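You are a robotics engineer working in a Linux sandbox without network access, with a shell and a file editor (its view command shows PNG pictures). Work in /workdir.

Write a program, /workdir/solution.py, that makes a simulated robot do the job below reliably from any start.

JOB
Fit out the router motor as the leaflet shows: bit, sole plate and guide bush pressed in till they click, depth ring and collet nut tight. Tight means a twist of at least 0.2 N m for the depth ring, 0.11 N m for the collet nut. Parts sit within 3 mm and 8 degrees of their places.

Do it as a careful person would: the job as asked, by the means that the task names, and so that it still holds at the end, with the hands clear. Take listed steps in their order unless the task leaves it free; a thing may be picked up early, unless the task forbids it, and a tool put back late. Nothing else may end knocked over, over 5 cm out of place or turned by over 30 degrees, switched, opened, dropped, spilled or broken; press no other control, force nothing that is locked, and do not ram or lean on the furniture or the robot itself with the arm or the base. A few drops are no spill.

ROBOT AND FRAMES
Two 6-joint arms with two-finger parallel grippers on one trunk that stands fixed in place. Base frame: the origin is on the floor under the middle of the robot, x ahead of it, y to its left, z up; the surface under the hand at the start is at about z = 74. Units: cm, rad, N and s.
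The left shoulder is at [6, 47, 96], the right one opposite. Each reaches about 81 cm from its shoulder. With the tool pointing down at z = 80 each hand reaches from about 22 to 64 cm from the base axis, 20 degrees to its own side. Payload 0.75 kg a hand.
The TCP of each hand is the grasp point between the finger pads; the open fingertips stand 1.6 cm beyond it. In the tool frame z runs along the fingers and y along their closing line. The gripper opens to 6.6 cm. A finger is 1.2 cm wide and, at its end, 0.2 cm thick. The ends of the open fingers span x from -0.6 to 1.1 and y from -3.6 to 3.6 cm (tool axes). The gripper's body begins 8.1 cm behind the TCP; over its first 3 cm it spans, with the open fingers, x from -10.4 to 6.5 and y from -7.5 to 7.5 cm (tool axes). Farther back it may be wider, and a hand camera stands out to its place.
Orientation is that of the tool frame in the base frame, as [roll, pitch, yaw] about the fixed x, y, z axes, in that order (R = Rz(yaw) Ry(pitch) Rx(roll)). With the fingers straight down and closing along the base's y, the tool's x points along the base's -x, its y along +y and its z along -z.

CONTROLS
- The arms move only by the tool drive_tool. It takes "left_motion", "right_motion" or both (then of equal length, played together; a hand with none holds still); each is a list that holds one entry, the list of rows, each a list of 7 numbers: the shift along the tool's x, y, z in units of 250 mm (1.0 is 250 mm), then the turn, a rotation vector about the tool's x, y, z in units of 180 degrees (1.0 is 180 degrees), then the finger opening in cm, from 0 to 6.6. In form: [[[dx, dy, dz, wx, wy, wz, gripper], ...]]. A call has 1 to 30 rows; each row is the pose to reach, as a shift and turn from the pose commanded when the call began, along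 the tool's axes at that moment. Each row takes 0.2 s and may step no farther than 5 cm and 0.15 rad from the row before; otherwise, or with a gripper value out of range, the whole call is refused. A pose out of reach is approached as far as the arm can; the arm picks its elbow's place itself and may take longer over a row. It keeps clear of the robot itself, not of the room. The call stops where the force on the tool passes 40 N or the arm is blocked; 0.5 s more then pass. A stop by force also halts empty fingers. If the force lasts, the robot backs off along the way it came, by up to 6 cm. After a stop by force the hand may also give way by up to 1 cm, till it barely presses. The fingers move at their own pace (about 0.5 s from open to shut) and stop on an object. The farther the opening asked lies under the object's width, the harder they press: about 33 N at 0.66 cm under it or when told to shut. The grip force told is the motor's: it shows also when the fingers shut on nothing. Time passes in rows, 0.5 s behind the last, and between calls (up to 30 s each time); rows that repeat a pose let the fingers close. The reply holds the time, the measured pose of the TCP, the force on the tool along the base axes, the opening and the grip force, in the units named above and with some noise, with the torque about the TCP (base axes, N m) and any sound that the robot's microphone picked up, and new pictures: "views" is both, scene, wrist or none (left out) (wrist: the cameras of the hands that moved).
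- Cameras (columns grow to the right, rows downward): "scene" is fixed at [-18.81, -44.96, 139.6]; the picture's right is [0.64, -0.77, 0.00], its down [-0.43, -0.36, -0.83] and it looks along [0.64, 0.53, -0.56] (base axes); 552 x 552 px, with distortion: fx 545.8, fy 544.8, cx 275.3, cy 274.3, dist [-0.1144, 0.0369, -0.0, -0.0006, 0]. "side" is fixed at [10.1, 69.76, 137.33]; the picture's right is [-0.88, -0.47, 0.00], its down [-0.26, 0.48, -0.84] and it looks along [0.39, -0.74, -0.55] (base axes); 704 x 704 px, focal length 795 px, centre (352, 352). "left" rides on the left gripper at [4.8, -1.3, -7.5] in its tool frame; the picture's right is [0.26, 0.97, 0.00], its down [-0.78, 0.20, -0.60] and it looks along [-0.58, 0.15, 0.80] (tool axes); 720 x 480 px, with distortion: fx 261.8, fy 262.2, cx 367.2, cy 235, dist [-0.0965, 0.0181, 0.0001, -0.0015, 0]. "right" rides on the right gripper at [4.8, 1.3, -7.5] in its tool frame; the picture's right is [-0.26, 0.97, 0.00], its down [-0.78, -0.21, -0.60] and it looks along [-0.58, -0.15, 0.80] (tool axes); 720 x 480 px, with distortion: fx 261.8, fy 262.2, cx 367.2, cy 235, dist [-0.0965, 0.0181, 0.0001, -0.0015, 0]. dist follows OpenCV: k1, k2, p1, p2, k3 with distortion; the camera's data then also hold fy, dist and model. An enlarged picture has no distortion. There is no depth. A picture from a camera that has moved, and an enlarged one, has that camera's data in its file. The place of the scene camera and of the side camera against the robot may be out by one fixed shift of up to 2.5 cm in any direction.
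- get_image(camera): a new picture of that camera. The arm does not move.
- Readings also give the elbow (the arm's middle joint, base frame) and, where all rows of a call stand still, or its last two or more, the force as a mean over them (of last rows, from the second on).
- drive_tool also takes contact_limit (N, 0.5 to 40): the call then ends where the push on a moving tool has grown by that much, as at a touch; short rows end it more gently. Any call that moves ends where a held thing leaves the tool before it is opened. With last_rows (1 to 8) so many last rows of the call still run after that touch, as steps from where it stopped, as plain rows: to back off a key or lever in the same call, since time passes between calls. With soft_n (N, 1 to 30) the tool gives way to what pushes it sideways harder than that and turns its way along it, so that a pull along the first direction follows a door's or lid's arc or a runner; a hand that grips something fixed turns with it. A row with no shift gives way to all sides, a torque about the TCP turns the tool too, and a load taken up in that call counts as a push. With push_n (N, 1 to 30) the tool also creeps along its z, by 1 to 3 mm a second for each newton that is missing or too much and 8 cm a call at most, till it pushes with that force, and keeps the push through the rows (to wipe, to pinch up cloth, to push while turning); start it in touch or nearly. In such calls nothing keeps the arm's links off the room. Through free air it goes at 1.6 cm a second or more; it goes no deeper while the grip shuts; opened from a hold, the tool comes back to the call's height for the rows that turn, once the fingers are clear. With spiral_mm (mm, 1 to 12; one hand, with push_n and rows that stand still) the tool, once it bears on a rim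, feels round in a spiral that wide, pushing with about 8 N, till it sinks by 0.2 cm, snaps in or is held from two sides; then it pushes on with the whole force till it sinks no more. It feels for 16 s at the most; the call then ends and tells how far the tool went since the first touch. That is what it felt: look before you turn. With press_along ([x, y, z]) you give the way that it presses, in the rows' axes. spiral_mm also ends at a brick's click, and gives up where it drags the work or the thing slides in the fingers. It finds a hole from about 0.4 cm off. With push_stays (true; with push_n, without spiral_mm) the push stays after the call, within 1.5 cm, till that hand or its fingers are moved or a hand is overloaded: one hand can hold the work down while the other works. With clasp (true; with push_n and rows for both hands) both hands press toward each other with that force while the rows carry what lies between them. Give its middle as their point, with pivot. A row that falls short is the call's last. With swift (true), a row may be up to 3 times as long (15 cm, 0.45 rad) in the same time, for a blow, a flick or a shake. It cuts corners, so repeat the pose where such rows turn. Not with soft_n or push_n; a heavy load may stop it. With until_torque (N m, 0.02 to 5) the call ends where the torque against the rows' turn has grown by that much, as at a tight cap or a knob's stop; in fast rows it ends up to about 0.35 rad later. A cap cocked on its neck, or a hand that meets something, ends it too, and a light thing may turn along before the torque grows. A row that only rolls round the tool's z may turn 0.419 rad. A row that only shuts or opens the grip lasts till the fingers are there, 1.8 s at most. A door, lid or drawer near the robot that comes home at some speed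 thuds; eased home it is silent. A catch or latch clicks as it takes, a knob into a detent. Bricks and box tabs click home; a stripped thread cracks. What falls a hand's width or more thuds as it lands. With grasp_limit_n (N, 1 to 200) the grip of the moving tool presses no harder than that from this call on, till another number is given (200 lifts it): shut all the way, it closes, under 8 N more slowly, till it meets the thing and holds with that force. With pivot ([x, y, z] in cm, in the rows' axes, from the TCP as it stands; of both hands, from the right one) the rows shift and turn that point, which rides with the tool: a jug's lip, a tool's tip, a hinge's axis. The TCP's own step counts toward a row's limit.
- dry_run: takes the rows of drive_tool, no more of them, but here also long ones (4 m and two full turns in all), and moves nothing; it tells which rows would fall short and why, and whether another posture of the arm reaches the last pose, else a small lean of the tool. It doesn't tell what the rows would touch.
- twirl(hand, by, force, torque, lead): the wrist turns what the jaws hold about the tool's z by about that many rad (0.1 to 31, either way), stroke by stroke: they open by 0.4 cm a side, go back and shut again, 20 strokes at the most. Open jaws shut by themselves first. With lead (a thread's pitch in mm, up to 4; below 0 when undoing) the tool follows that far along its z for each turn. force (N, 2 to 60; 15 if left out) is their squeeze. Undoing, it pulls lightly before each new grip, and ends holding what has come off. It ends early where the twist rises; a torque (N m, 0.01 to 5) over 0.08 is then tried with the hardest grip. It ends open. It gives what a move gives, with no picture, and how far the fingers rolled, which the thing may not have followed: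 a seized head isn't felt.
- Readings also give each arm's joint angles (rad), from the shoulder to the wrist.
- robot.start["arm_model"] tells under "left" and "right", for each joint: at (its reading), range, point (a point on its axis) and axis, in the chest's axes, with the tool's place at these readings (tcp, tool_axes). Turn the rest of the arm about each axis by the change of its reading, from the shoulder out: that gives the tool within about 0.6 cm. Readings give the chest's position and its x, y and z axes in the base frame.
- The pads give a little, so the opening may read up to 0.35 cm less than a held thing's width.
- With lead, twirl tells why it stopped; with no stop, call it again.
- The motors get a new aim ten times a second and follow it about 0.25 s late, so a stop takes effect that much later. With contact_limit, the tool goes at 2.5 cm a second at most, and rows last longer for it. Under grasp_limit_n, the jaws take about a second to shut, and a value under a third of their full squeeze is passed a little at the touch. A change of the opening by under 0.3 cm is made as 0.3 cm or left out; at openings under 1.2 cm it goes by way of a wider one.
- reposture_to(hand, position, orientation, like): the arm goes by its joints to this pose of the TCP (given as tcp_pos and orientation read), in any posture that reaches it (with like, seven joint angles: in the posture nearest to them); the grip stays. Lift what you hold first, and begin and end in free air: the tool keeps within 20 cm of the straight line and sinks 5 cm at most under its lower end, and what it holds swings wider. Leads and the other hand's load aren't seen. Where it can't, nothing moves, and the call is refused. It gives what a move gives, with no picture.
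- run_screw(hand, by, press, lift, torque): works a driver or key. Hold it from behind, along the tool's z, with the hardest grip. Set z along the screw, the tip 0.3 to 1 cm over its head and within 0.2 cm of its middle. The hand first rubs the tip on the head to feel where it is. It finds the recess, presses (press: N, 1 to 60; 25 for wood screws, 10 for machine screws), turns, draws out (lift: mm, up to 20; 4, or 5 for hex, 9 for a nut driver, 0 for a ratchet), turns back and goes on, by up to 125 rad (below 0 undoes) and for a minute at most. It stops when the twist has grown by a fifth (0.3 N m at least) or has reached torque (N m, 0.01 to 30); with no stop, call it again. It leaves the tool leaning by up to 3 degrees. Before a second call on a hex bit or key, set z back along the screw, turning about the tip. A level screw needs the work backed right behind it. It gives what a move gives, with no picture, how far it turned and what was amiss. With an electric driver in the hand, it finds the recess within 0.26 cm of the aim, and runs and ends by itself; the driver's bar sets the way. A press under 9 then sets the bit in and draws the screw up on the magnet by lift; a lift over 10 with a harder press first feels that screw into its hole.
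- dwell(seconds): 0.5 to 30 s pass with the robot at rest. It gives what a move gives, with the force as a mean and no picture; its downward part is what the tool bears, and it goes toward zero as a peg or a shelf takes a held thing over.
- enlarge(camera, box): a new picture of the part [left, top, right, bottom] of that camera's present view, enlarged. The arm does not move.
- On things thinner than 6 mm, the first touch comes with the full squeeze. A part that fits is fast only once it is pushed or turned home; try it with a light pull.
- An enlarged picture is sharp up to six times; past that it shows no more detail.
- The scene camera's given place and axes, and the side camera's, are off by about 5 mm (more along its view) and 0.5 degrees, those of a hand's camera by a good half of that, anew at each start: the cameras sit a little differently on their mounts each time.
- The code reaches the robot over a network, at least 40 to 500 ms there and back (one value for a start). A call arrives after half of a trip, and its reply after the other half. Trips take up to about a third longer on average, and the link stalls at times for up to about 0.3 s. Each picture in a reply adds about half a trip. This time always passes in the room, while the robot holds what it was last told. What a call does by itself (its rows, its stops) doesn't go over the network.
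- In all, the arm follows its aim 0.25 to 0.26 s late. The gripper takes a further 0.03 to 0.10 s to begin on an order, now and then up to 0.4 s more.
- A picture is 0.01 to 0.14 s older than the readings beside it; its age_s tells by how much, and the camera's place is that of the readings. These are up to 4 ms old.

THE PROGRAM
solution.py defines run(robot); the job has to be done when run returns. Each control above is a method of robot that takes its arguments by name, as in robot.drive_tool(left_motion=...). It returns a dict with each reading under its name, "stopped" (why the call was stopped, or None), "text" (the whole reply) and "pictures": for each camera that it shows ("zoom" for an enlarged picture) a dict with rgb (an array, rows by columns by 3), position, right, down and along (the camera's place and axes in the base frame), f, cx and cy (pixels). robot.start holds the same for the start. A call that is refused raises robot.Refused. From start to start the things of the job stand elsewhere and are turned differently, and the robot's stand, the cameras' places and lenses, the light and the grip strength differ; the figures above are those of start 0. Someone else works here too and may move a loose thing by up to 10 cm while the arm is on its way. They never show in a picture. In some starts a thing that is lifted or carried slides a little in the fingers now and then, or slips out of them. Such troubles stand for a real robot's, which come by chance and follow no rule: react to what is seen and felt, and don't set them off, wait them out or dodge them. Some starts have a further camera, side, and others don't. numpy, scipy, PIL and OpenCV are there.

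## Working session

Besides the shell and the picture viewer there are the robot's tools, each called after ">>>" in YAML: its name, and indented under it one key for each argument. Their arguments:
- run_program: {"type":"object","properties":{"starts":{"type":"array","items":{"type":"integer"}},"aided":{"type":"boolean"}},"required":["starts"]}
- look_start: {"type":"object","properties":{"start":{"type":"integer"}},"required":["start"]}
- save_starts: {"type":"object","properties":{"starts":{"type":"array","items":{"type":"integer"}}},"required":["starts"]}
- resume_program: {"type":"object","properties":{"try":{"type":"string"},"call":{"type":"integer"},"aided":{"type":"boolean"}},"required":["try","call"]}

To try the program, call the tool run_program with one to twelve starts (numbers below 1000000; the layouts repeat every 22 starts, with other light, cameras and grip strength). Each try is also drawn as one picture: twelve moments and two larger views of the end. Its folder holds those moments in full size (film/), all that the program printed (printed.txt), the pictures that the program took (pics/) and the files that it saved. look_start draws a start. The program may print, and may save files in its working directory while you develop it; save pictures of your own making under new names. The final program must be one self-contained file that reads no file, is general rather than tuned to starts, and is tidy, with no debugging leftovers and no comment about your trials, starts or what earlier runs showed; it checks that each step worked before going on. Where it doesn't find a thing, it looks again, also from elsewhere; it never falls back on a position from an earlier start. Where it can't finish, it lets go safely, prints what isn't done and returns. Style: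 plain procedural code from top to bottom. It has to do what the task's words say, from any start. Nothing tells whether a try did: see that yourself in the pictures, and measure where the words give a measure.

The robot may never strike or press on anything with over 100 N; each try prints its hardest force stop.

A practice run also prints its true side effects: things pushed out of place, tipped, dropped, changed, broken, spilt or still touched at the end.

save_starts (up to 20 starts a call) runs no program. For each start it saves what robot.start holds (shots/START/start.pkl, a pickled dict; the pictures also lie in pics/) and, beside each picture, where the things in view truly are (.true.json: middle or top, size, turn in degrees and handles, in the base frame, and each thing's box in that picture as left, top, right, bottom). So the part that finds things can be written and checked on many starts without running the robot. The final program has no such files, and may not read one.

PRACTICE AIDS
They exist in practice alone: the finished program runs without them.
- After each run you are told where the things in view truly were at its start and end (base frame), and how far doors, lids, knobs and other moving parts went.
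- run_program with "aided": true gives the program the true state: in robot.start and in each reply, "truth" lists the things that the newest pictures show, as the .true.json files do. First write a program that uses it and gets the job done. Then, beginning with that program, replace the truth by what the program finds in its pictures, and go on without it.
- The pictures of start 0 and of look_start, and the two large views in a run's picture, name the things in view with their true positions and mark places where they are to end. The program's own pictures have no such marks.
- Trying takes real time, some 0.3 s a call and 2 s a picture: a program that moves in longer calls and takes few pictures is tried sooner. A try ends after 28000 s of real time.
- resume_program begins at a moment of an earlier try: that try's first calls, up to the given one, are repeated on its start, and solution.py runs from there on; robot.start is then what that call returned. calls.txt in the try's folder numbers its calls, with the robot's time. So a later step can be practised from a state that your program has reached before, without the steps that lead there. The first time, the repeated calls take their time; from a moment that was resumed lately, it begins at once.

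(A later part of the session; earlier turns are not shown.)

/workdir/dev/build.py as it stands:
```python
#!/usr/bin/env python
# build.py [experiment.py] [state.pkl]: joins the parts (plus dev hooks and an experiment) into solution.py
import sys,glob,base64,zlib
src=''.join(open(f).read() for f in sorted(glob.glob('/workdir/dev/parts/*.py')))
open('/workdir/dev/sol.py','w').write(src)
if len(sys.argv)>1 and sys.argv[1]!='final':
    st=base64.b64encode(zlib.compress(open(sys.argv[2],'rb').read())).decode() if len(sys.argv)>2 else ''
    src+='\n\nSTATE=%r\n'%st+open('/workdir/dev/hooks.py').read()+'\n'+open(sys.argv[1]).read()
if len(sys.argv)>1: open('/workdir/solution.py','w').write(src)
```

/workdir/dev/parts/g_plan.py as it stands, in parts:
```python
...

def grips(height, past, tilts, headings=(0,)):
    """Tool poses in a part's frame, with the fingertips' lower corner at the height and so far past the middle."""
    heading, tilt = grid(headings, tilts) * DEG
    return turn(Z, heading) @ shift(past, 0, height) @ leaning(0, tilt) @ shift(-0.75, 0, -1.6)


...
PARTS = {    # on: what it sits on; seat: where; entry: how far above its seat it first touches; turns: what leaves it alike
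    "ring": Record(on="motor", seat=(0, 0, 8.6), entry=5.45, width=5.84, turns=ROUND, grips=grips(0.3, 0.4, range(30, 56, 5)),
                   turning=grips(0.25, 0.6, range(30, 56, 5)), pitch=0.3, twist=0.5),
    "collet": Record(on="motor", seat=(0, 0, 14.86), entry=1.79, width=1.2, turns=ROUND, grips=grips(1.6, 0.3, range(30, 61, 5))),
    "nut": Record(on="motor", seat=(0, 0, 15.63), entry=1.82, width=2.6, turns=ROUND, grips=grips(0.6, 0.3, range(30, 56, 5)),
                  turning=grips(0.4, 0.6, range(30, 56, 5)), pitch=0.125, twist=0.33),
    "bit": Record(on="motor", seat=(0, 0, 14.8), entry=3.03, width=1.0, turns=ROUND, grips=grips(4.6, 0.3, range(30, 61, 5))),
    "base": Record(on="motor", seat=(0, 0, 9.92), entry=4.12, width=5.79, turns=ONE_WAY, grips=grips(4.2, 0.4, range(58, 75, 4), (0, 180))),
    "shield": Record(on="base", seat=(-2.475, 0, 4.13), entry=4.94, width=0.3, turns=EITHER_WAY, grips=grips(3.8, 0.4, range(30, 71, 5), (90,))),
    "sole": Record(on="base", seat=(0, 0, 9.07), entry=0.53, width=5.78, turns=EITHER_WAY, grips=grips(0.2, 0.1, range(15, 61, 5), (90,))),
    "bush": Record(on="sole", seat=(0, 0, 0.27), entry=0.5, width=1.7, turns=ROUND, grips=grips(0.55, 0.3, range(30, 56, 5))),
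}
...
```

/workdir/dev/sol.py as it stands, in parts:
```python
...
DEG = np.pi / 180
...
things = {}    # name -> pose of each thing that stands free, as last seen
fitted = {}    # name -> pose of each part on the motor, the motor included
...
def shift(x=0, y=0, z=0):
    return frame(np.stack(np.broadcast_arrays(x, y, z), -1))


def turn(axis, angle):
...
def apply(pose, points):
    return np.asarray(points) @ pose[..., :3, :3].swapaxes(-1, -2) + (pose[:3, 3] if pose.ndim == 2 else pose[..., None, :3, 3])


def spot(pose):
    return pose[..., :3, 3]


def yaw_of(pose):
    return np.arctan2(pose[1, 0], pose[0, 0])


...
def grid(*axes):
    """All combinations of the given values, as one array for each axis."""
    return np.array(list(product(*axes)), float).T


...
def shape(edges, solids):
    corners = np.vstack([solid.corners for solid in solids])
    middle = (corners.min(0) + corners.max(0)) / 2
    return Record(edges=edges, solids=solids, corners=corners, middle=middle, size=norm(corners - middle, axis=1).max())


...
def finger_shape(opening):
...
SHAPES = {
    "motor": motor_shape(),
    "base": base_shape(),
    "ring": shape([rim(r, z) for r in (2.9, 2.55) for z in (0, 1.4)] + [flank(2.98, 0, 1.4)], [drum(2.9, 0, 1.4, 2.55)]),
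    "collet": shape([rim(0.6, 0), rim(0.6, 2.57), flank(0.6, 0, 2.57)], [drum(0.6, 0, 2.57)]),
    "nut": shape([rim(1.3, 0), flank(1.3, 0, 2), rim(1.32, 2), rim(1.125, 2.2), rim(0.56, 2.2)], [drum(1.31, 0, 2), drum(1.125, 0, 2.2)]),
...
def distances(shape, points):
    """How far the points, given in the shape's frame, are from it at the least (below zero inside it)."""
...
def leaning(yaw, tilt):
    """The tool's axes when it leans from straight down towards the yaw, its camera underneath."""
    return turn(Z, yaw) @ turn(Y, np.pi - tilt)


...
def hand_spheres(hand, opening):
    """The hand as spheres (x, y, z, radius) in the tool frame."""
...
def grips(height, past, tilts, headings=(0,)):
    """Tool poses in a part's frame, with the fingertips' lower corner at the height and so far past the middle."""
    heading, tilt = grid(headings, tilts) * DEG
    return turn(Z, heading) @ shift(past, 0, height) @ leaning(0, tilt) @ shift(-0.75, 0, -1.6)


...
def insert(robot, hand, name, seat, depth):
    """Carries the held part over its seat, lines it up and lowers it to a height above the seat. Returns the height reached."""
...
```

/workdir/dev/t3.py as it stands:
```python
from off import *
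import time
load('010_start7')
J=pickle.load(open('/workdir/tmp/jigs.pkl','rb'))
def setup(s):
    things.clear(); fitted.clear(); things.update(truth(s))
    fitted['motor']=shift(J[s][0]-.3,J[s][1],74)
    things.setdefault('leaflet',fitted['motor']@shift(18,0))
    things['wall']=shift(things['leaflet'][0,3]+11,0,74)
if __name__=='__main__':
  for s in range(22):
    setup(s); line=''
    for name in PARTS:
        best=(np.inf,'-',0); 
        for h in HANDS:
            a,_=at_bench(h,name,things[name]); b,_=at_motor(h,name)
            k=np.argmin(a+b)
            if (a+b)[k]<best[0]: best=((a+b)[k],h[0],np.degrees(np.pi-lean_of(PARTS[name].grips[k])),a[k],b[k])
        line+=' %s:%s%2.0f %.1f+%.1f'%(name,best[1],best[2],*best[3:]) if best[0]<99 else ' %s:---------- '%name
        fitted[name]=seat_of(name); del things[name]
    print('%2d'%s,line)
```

```bash
cd /workdir/dev && python build.py && time python t3.py; python - <<'E'
import sys; sys.path.insert(0,'/workdir/dev')
from t3 import *
for s in range(22):
    setup(s); print(s,'motor',spot(fitted['motor'])[:2].round(), ' '.join('%s(%.0f,%.0f,%.0f)'%(k,*spot(T)[:2],np.degrees(yaw_of(T))) if k in('base','sole','block','leaflet') else '%s(%.0f,%.0f)'%(k,*spot(T)[:2]) for k,T in things.items() if k not in('bit','shield','wall')))
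E
```

```text
 0  ring:l30 0.0+0.6 collet:r30 0.0+0.4 nut:r30 0.0+0.7 bit:r35 0.0+0.0 base:----------  shield:r40 0.0+0.1 sole:l40 0.1+0.6 bush:r30 0.1+1.6
 1  ring:r45 0.0+0.6 collet:l50 0.0+0.4 nut:l30 0.0+0.7 bit:r50 0.0+0.0 base:----------  shield:r55 0.1+0.1 sole:l40 0.0+0.6 bush:r50 0.0+1.5
 2  ring:l30 0.0+0.6 collet:l50 0.0+0.4 nut:r35 0.0+0.7 bit:r35 0.0+0.0 base:l58 1.5+0.0 shield:r40 0.1+0.1 sole:l40 0.0+0.6 bush:l50 0.0+1.5
 3  ring:l35 0.0+0.6 collet:r30 0.0+0.4 nut:r30 0.0+0.7 bit:r30 0.0+0.0 base:l62 0.2+0.0 shield:r30 0.2+0.1 sole:l45 0.1+0.7 bush:r30 0.0+1.5
 4  ring:l30 0.0+0.6 collet:l50 0.0+0.4 nut:r30 0.0+0.7 bit:r30 0.0+0.0 base:----------  shield:r30 0.0+0.1 sole:l35 0.0+0.6 bush:r30 0.0+1.5
 5  ring:l30 0.0+0.6 collet:l40 1.9+0.4 nut:r45 0.1+0.7 bit:r50 0.0+0.0 base:l58 0.2+0.0 shield:r55 0.5+0.1 sole:l40 0.0+0.6 bush:l40 0.0+1.5
 6  ring:l30 0.0+0.6 collet:l50 0.0+0.4 nut:r30 0.0+0.7 bit:r35 0.0+0.0 base:----------  shield:r40 0.0+0.1 sole:l45 0.1+0.6 bush:r30 0.1+1.5
 7  ring:l30 0.0+0.6 collet:r55 0.1+0.5 nut:l50 0.1+0.7 bit:r60 0.0+0.0 base:----------  shield:r70 0.4+0.4 sole:l45 0.0+0.6 bush:l45 0.0+1.5
 8  ring:l30 0.0+0.6 collet:l40 0.0+0.4 nut:l30 0.0+0.7 bit:r50 0.0+0.0 base:l58 0.1+0.0 shield:r50 0.1+0.2 sole:l25 0.0+0.7 bush:l45 0.0+1.5
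 9  ring:l30 0.0+0.6 collet:r30 0.1+0.4 nut:r30 0.0+0.7 bit:r30 0.0+0.0 base:l58 0.6+0.0 shield:r30 0.5+0.1 sole:l30 1.5+0.7 bush:r30 0.0+1.5
10  ring:l35 0.0+0.6 collet:l40 0.0+0.4 nut:l35 0.0+0.7 bit:r50 0.0+0.0 base:r66 0.9+0.5 shield:r60 0.4+0.1 sole:l55 0.3+0.6 bush:r45 0.1+1.5
11  ring:l35 0.0+0.6 collet:l40 0.1+0.4 nut:r30 0.0+0.7 bit:r30 0.0+0.0 base:----------  shield:r45 0.1+0.1 sole:l45 0.0+0.6 bush:r30 0.0+1.5
12  ring:l45 0.0+0.6 collet:r55 0.0+0.5 nut:l45 0.0+0.7 bit:r60 0.0+0.0 base:----------  shield:----------  sole:----------  bush:r55 0.1+1.6
13  ring:l30 0.0+0.6 collet:----------  nut:l30 0.0+0.7 bit:r55 0.0+0.0 base:l58 0.3+0.0 shield:r55 0.8+0.5 sole:----------  bush:r50 0.3+1.5
14  ring:l30 0.2+0.6 collet:l50 0.0+0.4 nut:l30 0.0+0.7 bit:r40 0.0+0.0 base:----------  shield:r30 0.6+1.3 sole:l35 0.0+0.6 bush:r35 0.0+1.5
15  ring:l30 0.0+0.6 collet:l40 0.0+0.4 nut:l30 0.0+0.7 bit:r45 0.0+0.0 base:----------  shield:r45 0.4+0.2 sole:l35 0.0+0.6 bush:l50 0.0+1.5
16  ring:l30 0.0+0.6 collet:r30 0.0+0.4 nut:r30 0.0+0.7 bit:r35 0.0+0.0 base:r58 0.1+0.0 shield:r40 0.0+0.1 sole:l45 0.0+0.6 bush:r35 0.0+1.5
17  ring:l35 0.0+0.6 collet:l45 0.0+0.4 nut:r30 0.0+0.7 bit:r35 0.0+0.0 base:----------  shield:r30 0.5+0.3 sole:l50 0.0+0.6 bush:r30 0.1+1.5
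18  ring:l30 0.0+0.6 collet:l50 0.0+0.4 nut:l30 0.0+0.7 bit:r45 0.0+0.0 base:----------  shield:r55 0.2+0.1 sole:l30 0.0+0.7 bush:r50 0.0+1.5
19  ring:r30 0.0+0.6 collet:r30 0.0+0.4 nut:l40 0.0+0.7 bit:r30 0.0+0.0 base:----------  shield:r30 0.4+0.1 sole:l50 0.0+0.6 bush:r50 0.0+1.5
20  ring:r40 0.0+0.6 collet:r55 0.1+0.4 nut:r40 0.0+0.7 bit:r45 0.0+0.0 base:l66 0.1+0.1 shield:r55 0.3+0.1 sole:l50 0.4+1.4 bush:r40 0.0+1.6
21  ring:r30 0.0+0.6 collet:r30 0.1+0.4 nut:r30 0.0+0.7 bit:r35 0.0+0.0 base:----------  shield:r30 0.2+0.4 sole:l60 0.1+0.8 bush:r45 0.0+1.5
0 motor [47.  1.] collet(40,-31) base(31,24,164) ring(32,-0) nut(33,-14) sole(47,30,39) bush(31,-26) block(47,-20,-3) leaflet(67,5,-6)
1 motor [45.  9.] collet(33,-5) base(39,28,145) ring(42,-8) nut(32,13) sole(57,40,-1) bush(34,8) block(51,-12,-3) leaflet(63,9,0)
2 motor [48.  1.] collet(30,-3) base(66,29,-27) ring(49,15) nut(47,-15) sole(50,32,25) bush(33,-10) block(38,-22,-11) leaflet(66,1,0)
3 motor [47. -2.] collet(35,-28) base(33,6,-117) ring(49,15) nut(64,-35) sole(48,31,15) bush(38,-21) block(50,-21,10) leaflet(70,4,0)
4 motor [44. -1.] collet(32,-4) base(34,25,166) ring(30,10) nut(32,-16) sole(48,32,13) bush(35,-24) block(45,-21,0) leaflet(61,4,-3)
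5 motor [50.  5.] collet(56,19) base(46,20,-92) ring(40,34) nut(50,-33) sole(51,32,2) bush(38,13) block(44,-14,2) leaflet(68,5,0)
6 motor [48. -1.] collet(31,-7) base(33,5,-164) ring(37,24) nut(33,-25) sole(50,19,32) bush(36,-31) block(46,-20,-5) leaflet(66,-1,0)
7 motor [53.  8.] collet(44,-16) base(46,22,-162) ring(56,27) nut(46,-8) sole(56,41,5) bush(43,9) block(56,-12,-7) leaflet(73,18,-5)
8 motor [43. 10.] collet(46,20) base(35,-10,-14) ring(37,25) nut(30,13) sole(45,36,-10) bush(26,-2) block(45,-9,5) leaflet(63,13,-2)
9 motor [42. -2.] collet(31,-28) base(45,15,-8) ring(36,14) nut(32,2) sole(31,27,37) bush(35,-20) block(44,-22,13) leaflet(61,-8,0)
10 motor [53.  2.] collet(38,9) base(37,-0,29) ring(41,18) nut(51,16) sole(47,30,-19) bush(40,-14) block(51,-20,-21) leaflet(72,-5,-2)
11 motor [47. -2.] collet(38,-8) base(37,-17,44) ring(41,13) nut(33,-7) sole(52,25,15) bush(39,-29) block(51,-21,1) leaflet(68,4,-3)
12 motor [58.  3.] collet(49,-15) base(43,25,114) ring(46,13) nut(47,5) sole(60,27,-19) bush(57,-34) block(55,-17,5) leaflet(76,12,0)
13 motor [52.  5.] collet(52,13) base(43,20,69) ring(55,36) nut(37,5) sole(59,22,30) bush(38,-21) block(52,-20,4) leaflet(70,5,0)
14 motor [46.  3.] collet(35,-7) base(34,18,-14) ring(30,29) nut(29,3) sole(44,32,35) bush(33,-16) block(45,-18,26) leaflet(64,3,0)
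15 motor [40. 10.] collet(48,21) base(34,45,-49) ring(37,27) nut(50,26) sole(50,38,-33) bush(30,-8) block(42,-15,17) leaflet(64,8,-2)
16 motor [47.  1.] collet(34,-18) base(32,0,110) ring(40,17) nut(30,-12) sole(50,19,-10) bush(41,-17) block(51,-19,-1) leaflet(65,1,0)
17 motor [48. -1.] collet(46,16) base(33,-0,136) ring(42,22) nut(41,-36) sole(54,25,1) bush(34,-30) block(47,-20,20) leaflet(66,-3,1)
18 motor [49.  5.] collet(29,-4) base(52,21,-172) ring(35,19) nut(37,-5) sole(37,30,19) bush(32,4) block(52,-14,-2) leaflet(68,1,1)
19 motor [47. -4.] collet(32,-23) base(38,21,-12) ring(32,-11) nut(37,9) sole(59,25,1) bush(36,3) block(51,-28,8) leaflet(65,-4,0)
20 motor [54. -0.] collet(74,-31) base(47,15,33) ring(41,-7) nut(35,-6) sole(55,27,-25) bush(48,-32) block(54,-20,-4) leaflet(72,6,2)
21 motor [51. -5.] collet(35,-32) base(42,16,-156) ring(40,5) nut(37,-28) sole(53,16,-8) bush(42,-8) block(54,-29,1) leaflet(69,-5,0)
real	0m14.650s
user	0m28.024s
sys	0m0.373s
```

```bash
cd /workdir/dev && cat > t7.py <<'E'
from off import *
B=SHAPES['base']; upper=shape([],B.solids[1:])
def dense(op):
    f=finger_shape(op); P=[]
    for s in (1,-1):
        for back in np.arange(0,8,.2):
            for u in np.linspace(0,1,9):
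                x=(-0.5-0.3*min(back,6.7))*(1-u)+u*(0.7+0.33*min(back,6.7))
                for y in (0.086*back,min(.2+.36*back,2.7)): P.append((x,s*(op/2+y),1.6-back,0))
    S=hand_spheres('left',op); return np.vstack([P,S[S[:,3]>0]])
for height,tilt,past in ((.4,50,.4),(.4,55,.4),(.5,58,.4),(.8,58,.4),(1.1,62,.4),(1.8,66,.4),(.5,58,.2),(.5,58,.6)):
    out=[]
    for hd in range(0,91,15):
        G=grips(height,past,[tilt],(hd,))[0]; m=9
        for op in (5.75,6.6):
            S=dense(op); m=min(m,(distances(upper,apply(G,S[:,:3]))-S[:,3]).min())
        out.append(m)
    S=dense(6.6); k=S[:,3]>0
    print(height,tilt,past,np.round(out,2),'bench',(apply(G,S[k,:3])[:,2]-S[k,3]).min().round(2))
E
python t7.py
```

```text
0.4 50 0.4 [ 0.19 -0.19 -0.24 -0.3  -0.24 -0.19  0.19] bench 1.88
0.4 55 0.4 [ 0.2  -0.2  -0.25 -0.12 -0.25 -0.2   0.2 ] bench 0.95
0.5 58 0.4 [ 0.19 -0.22 -0.22 -0.08 -0.22 -0.22  0.19] bench 0.49
0.8 58 0.4 [ 0.17 -0.22 -0.24 -0.19 -0.24 -0.22  0.17] bench 0.79
1.1 62 0.4 [ 0.13 -0.24 -0.22 -0.22 -0.22 -0.24  0.13] bench 0.33
1.8 66 0.4 [ 0.07 -0.23 -0.25 -0.23 -0.25 -0.23  0.07] bench 0.27
0.5 58 0.2 [ 0.19 -0.26 -0.22  0.   -0.22 -0.26  0.19] bench 0.49
0.5 58 0.6 [ 0.19 -0.19 -0.22 -0.16 -0.22 -0.18  0.19] bench 0.49
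```

```bash
cd /workdir/dev && cat >> t7.py <<'E'
print()
for hd in (0,90):
  for height in (2.0,2.6,3.3,4.2):
    out=[]
    for tilt in range(10,80,5):
        G=grips(height,.4,[tilt],(hd,))[0]
        S=dense(5.75); k=S[:,3]>0; d=distances(upper,apply(G,S[:,:3]))-S[:,3]
        out.append('%5.1f/%4.1f'%(d[k].min(),d[~k].min()))
    print(hd,height,*out)
E
python t7.py | tail -9
```

```text
0 2.0   1.4/-0.2   1.2/-0.2   1.2/-0.2   1.0/-0.2   0.7/-0.2   1.1/-0.2   0.8/-0.2   1.6/-0.1   2.3/-0.2   2.1/ 0.0   3.1/ 0.0   3.6/ 0.0   2.9/ 0.0   3.4/ 0.0
0 2.6   1.5/-0.2   1.8/-0.2   1.8/-0.2   1.6/-0.2   1.1/-0.2   1.5/-0.2   1.2/-0.2   1.6/-0.2   2.3/-0.2   2.3/-0.0   3.1/-0.0   4.0/-0.0   3.5/-0.0   3.4/-0.0
0 3.3   1.8/-0.2   2.3/-0.2   2.2/-0.2   1.9/-0.2   1.8/-0.2   1.5/-0.2   1.9/-0.2   1.6/-0.2   2.3/-0.2   3.0/-0.2   3.1/-0.0   4.0/-0.0   4.2/-0.0   3.4/-0.0
0 4.2   2.7/-0.2   2.3/-0.2   3.0/-0.2   2.8/-0.2   2.5/-0.2   2.2/-0.2   2.2/-0.2   2.3/-0.2   2.3/-0.2   3.0/-0.2   3.2/-0.1   4.0/-0.0   4.6/-0.0   4.3/-0.0
90 2.0   0.5/ 0.1   0.7/ 0.1   0.7/ 0.1   0.6/ 0.1   0.1/ 0.1   0.0/ 0.1   0.2/ 0.0   0.1/ 0.0   0.7/ 0.0   1.3/ 0.0   1.5/ 0.0   2.4/ 0.0   2.5/ 0.0   2.1/ 0.0
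90 2.6   0.8/ 0.0   0.7/ 0.0   1.3/ 0.0   0.8/ 0.0   0.7/ 0.0   0.6/ 0.0   0.6/ 0.0   0.7/-0.0   0.7/-0.0   1.4/-0.0   1.6/-0.0   2.4/-0.0   3.0/-0.0   2.3/-0.0
90 3.3   1.4/-0.0   1.2/-0.0   1.4/-0.0   1.5/-0.0   1.3/-0.0   0.9/-0.0   0.8/-0.0   1.0/-0.0   0.8/-0.0   1.4/-0.0   2.0/-0.0   2.4/-0.0   3.0/-0.0   2.9/-0.0
90 4.2   2.3/ 0.1   1.7/ 0.1   1.5/ 0.1   2.0/ 0.1   1.8/ 0.1   1.7/ 0.1   1.2/ 0.1   1.2/ 0.1   1.3/ 0.1   1.4/ 0.1   2.0/ 0.1   2.4/ 0.1   3.0/ 0.1   3.4/ 0.1
```

```bash
cd /workdir/dev && python - <<'E'
p='parts/g_plan.py'; s=open(p).read()
s=s.replace('''def grips(height, past, tilts, headings=(0,)):''','''def grips(height, pasts, tilts, headings=(0,)):''')
s=s.replace('''    heading, tilt = grid(headings, tilts) * DEG
    return turn(Z, heading) @ shift(past, 0, height) @ leaning(0, tilt) @ shift(-0.75, 0, -1.6)''','''    heading, past, tilt = grid(headings, np.atleast_1d(pasts), tilts)
    return turn(Z, heading * DEG) @ shift(past, 0, height) @ leaning(0, tilt * DEG) @ shift(-0.75, 0, -1.6)''')
s=s.replace("grips=grips(4.2, 0.4, range(58, 75, 4), (0, 180))","grips=np.vstack([grips(4.2, 0.4, range(58, 75, 4), (0, 180)), grips(3.3, 0.4, range(35, 71, 5), (90, -90))])")
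s=s.replace("grips(3.8, 0.4, range(30, 71, 5), (90,))","grips(3.8, (0.4, -1), range(30, 71, 5), (90,))")
s=s.replace("grips(0.2, 0.1, range(15, 61, 5), (90,))","grips(0.2, (0.1, -1.5), range(15, 61, 5), (90,))")
s=s.replace("grips(0.55, 0.3, range(30, 56, 5))","grips(0.75, 0.3, range(30, 56, 5))")
s=s.replace('seat=(0, 0, 0.27), entry=0.5','seat=(0, 0, 0.27), entry=1.95')
open(p,'w').write(s)
p='t3.py'; s=open(p).read()
s=s.replace("line+=' %s:%s%2.0f %.1f+%.1f'%(name,best[1],best[2],*best[3:])","line+=' %s:%s%2.0f %.1f+%.1f'%(name,best[1],best[2],*best[3:5])+(' h%.0f'%best[5] if name=='base' else '')").replace("a[k],b[k])","a[k],b[k],np.degrees(np.arctan2(*PARTS[name].grips[k][1::-1,2])))")
open(p,'w').write(s)
E
python build.py; python t3.py | cut -c1-3,57-
```

```text
 0 bit:r35 0.0+0.0 base:l45 0.6+0.0 h-90 shield:r40 0.0+0.0 sole:l40 0.1+0.6 bush:r30 0.1+1.0
 1 bit:r50 0.0+0.0 base:l35 0.1+0.0 h-90 shield:r50 0.0+0.0 sole:l40 0.0+0.6 bush:r50 0.0+0.9
 2 bit:r35 0.0+0.0 base:l58 1.5+0.0 h0 shield:r35 0.0+0.1 sole:l40 0.0+0.6 bush:l50 0.0+0.9
 3 bit:r30 0.0+0.0 base:l62 0.2+0.0 h0 shield:r30 0.2+0.1 sole:l45 0.1+0.7 bush:r30 0.0+0.9
 4 bit:r30 0.0+0.0 base:l35 0.4+0.0 h-90 shield:r40 0.0+0.0 sole:l35 0.0+0.6 bush:r30 0.0+0.9
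 5 bit:r50 0.0+0.0 base:l58 0.2+0.0 h0 shield:r50 0.2+0.1 sole:l40 0.0+0.6 bush:l30 0.0+0.9
 6 bit:r35 0.0+0.0 base:----------  shield:r40 0.0+0.0 sole:l45 0.1+0.6 bush:r30 0.1+0.9
 7 bit:r60 0.0+0.0 base:----------  shield:r70 0.5+0.2 sole:l45 0.0+0.6 bush:l45 0.0+0.9
 8 bit:r50 0.0+0.0 base:l35 0.1+0.0 h-90 shield:r45 0.0+0.1 sole:l25 0.0+0.7 bush:l45 0.0+0.9
 9 bit:r30 0.0+0.0 base:l40 0.0+0.0 h-90 shield:r30 0.5+0.1 sole:l25 1.3+0.9 bush:r30 0.0+0.9
10 bit:r50 0.0+0.0 base:r65 0.1+0.2 h90 shield:r55 0.2+0.1 sole:l55 0.3+0.6 bush:r45 0.1+0.9
11 bit:r30 0.0+0.0 base:r40 0.1+0.0 h90 shield:r40 0.1+0.0 sole:l45 0.0+0.6 bush:r30 0.0+0.9
12 bit:r60 0.0+0.0 base:l70 1.0+0.7 h-90 shield:r65 1.5+1.3 sole:----------  bush:r55 0.1+1.0
13 bit:r55 0.0+0.0 base:l58 0.3+0.0 h0 shield:r50 0.4+0.6 sole:l45 1.5+0.8 bush:r50 0.3+0.9
14 bit:r40 0.0+0.0 base:l35 0.0+0.0 h-90 shield:r30 0.7+0.6 sole:l35 0.0+0.6 bush:r35 0.0+0.9
15 bit:r45 0.0+0.0 base:l35 1.1+0.0 h-90 shield:r40 0.2+0.1 sole:l35 0.0+0.6 bush:l50 0.0+0.9
16 bit:r35 0.0+0.0 base:l45 0.0+0.0 h-90 shield:r40 0.0+0.0 sole:l45 0.0+0.6 bush:r35 0.0+0.9
17 bit:r35 0.0+0.0 base:----------  shield:r30 0.6+0.1 sole:l50 0.0+0.6 bush:r30 0.1+0.9
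18 bit:r45 0.0+0.0 base:----------  shield:r50 0.0+0.0 sole:l30 0.0+0.7 bush:r50 0.0+0.9
19 bit:r30 0.0+0.0 base:l50 0.3+0.1 h-90 shield:r30 0.4+0.1 sole:l50 0.0+0.6 bush:r50 0.0+0.9
20 bit:r45 0.0+0.0 base:l66 0.1+0.1 h0 shield:r50 0.1+0.1 sole:l50 0.4+1.4 bush:r40 0.0+0.9
21 bit:r35 0.0+0.0 base:----------  shield:r30 0.3+0.2 sole:l60 0.1+0.8 bush:r45 0.0+0.9
```

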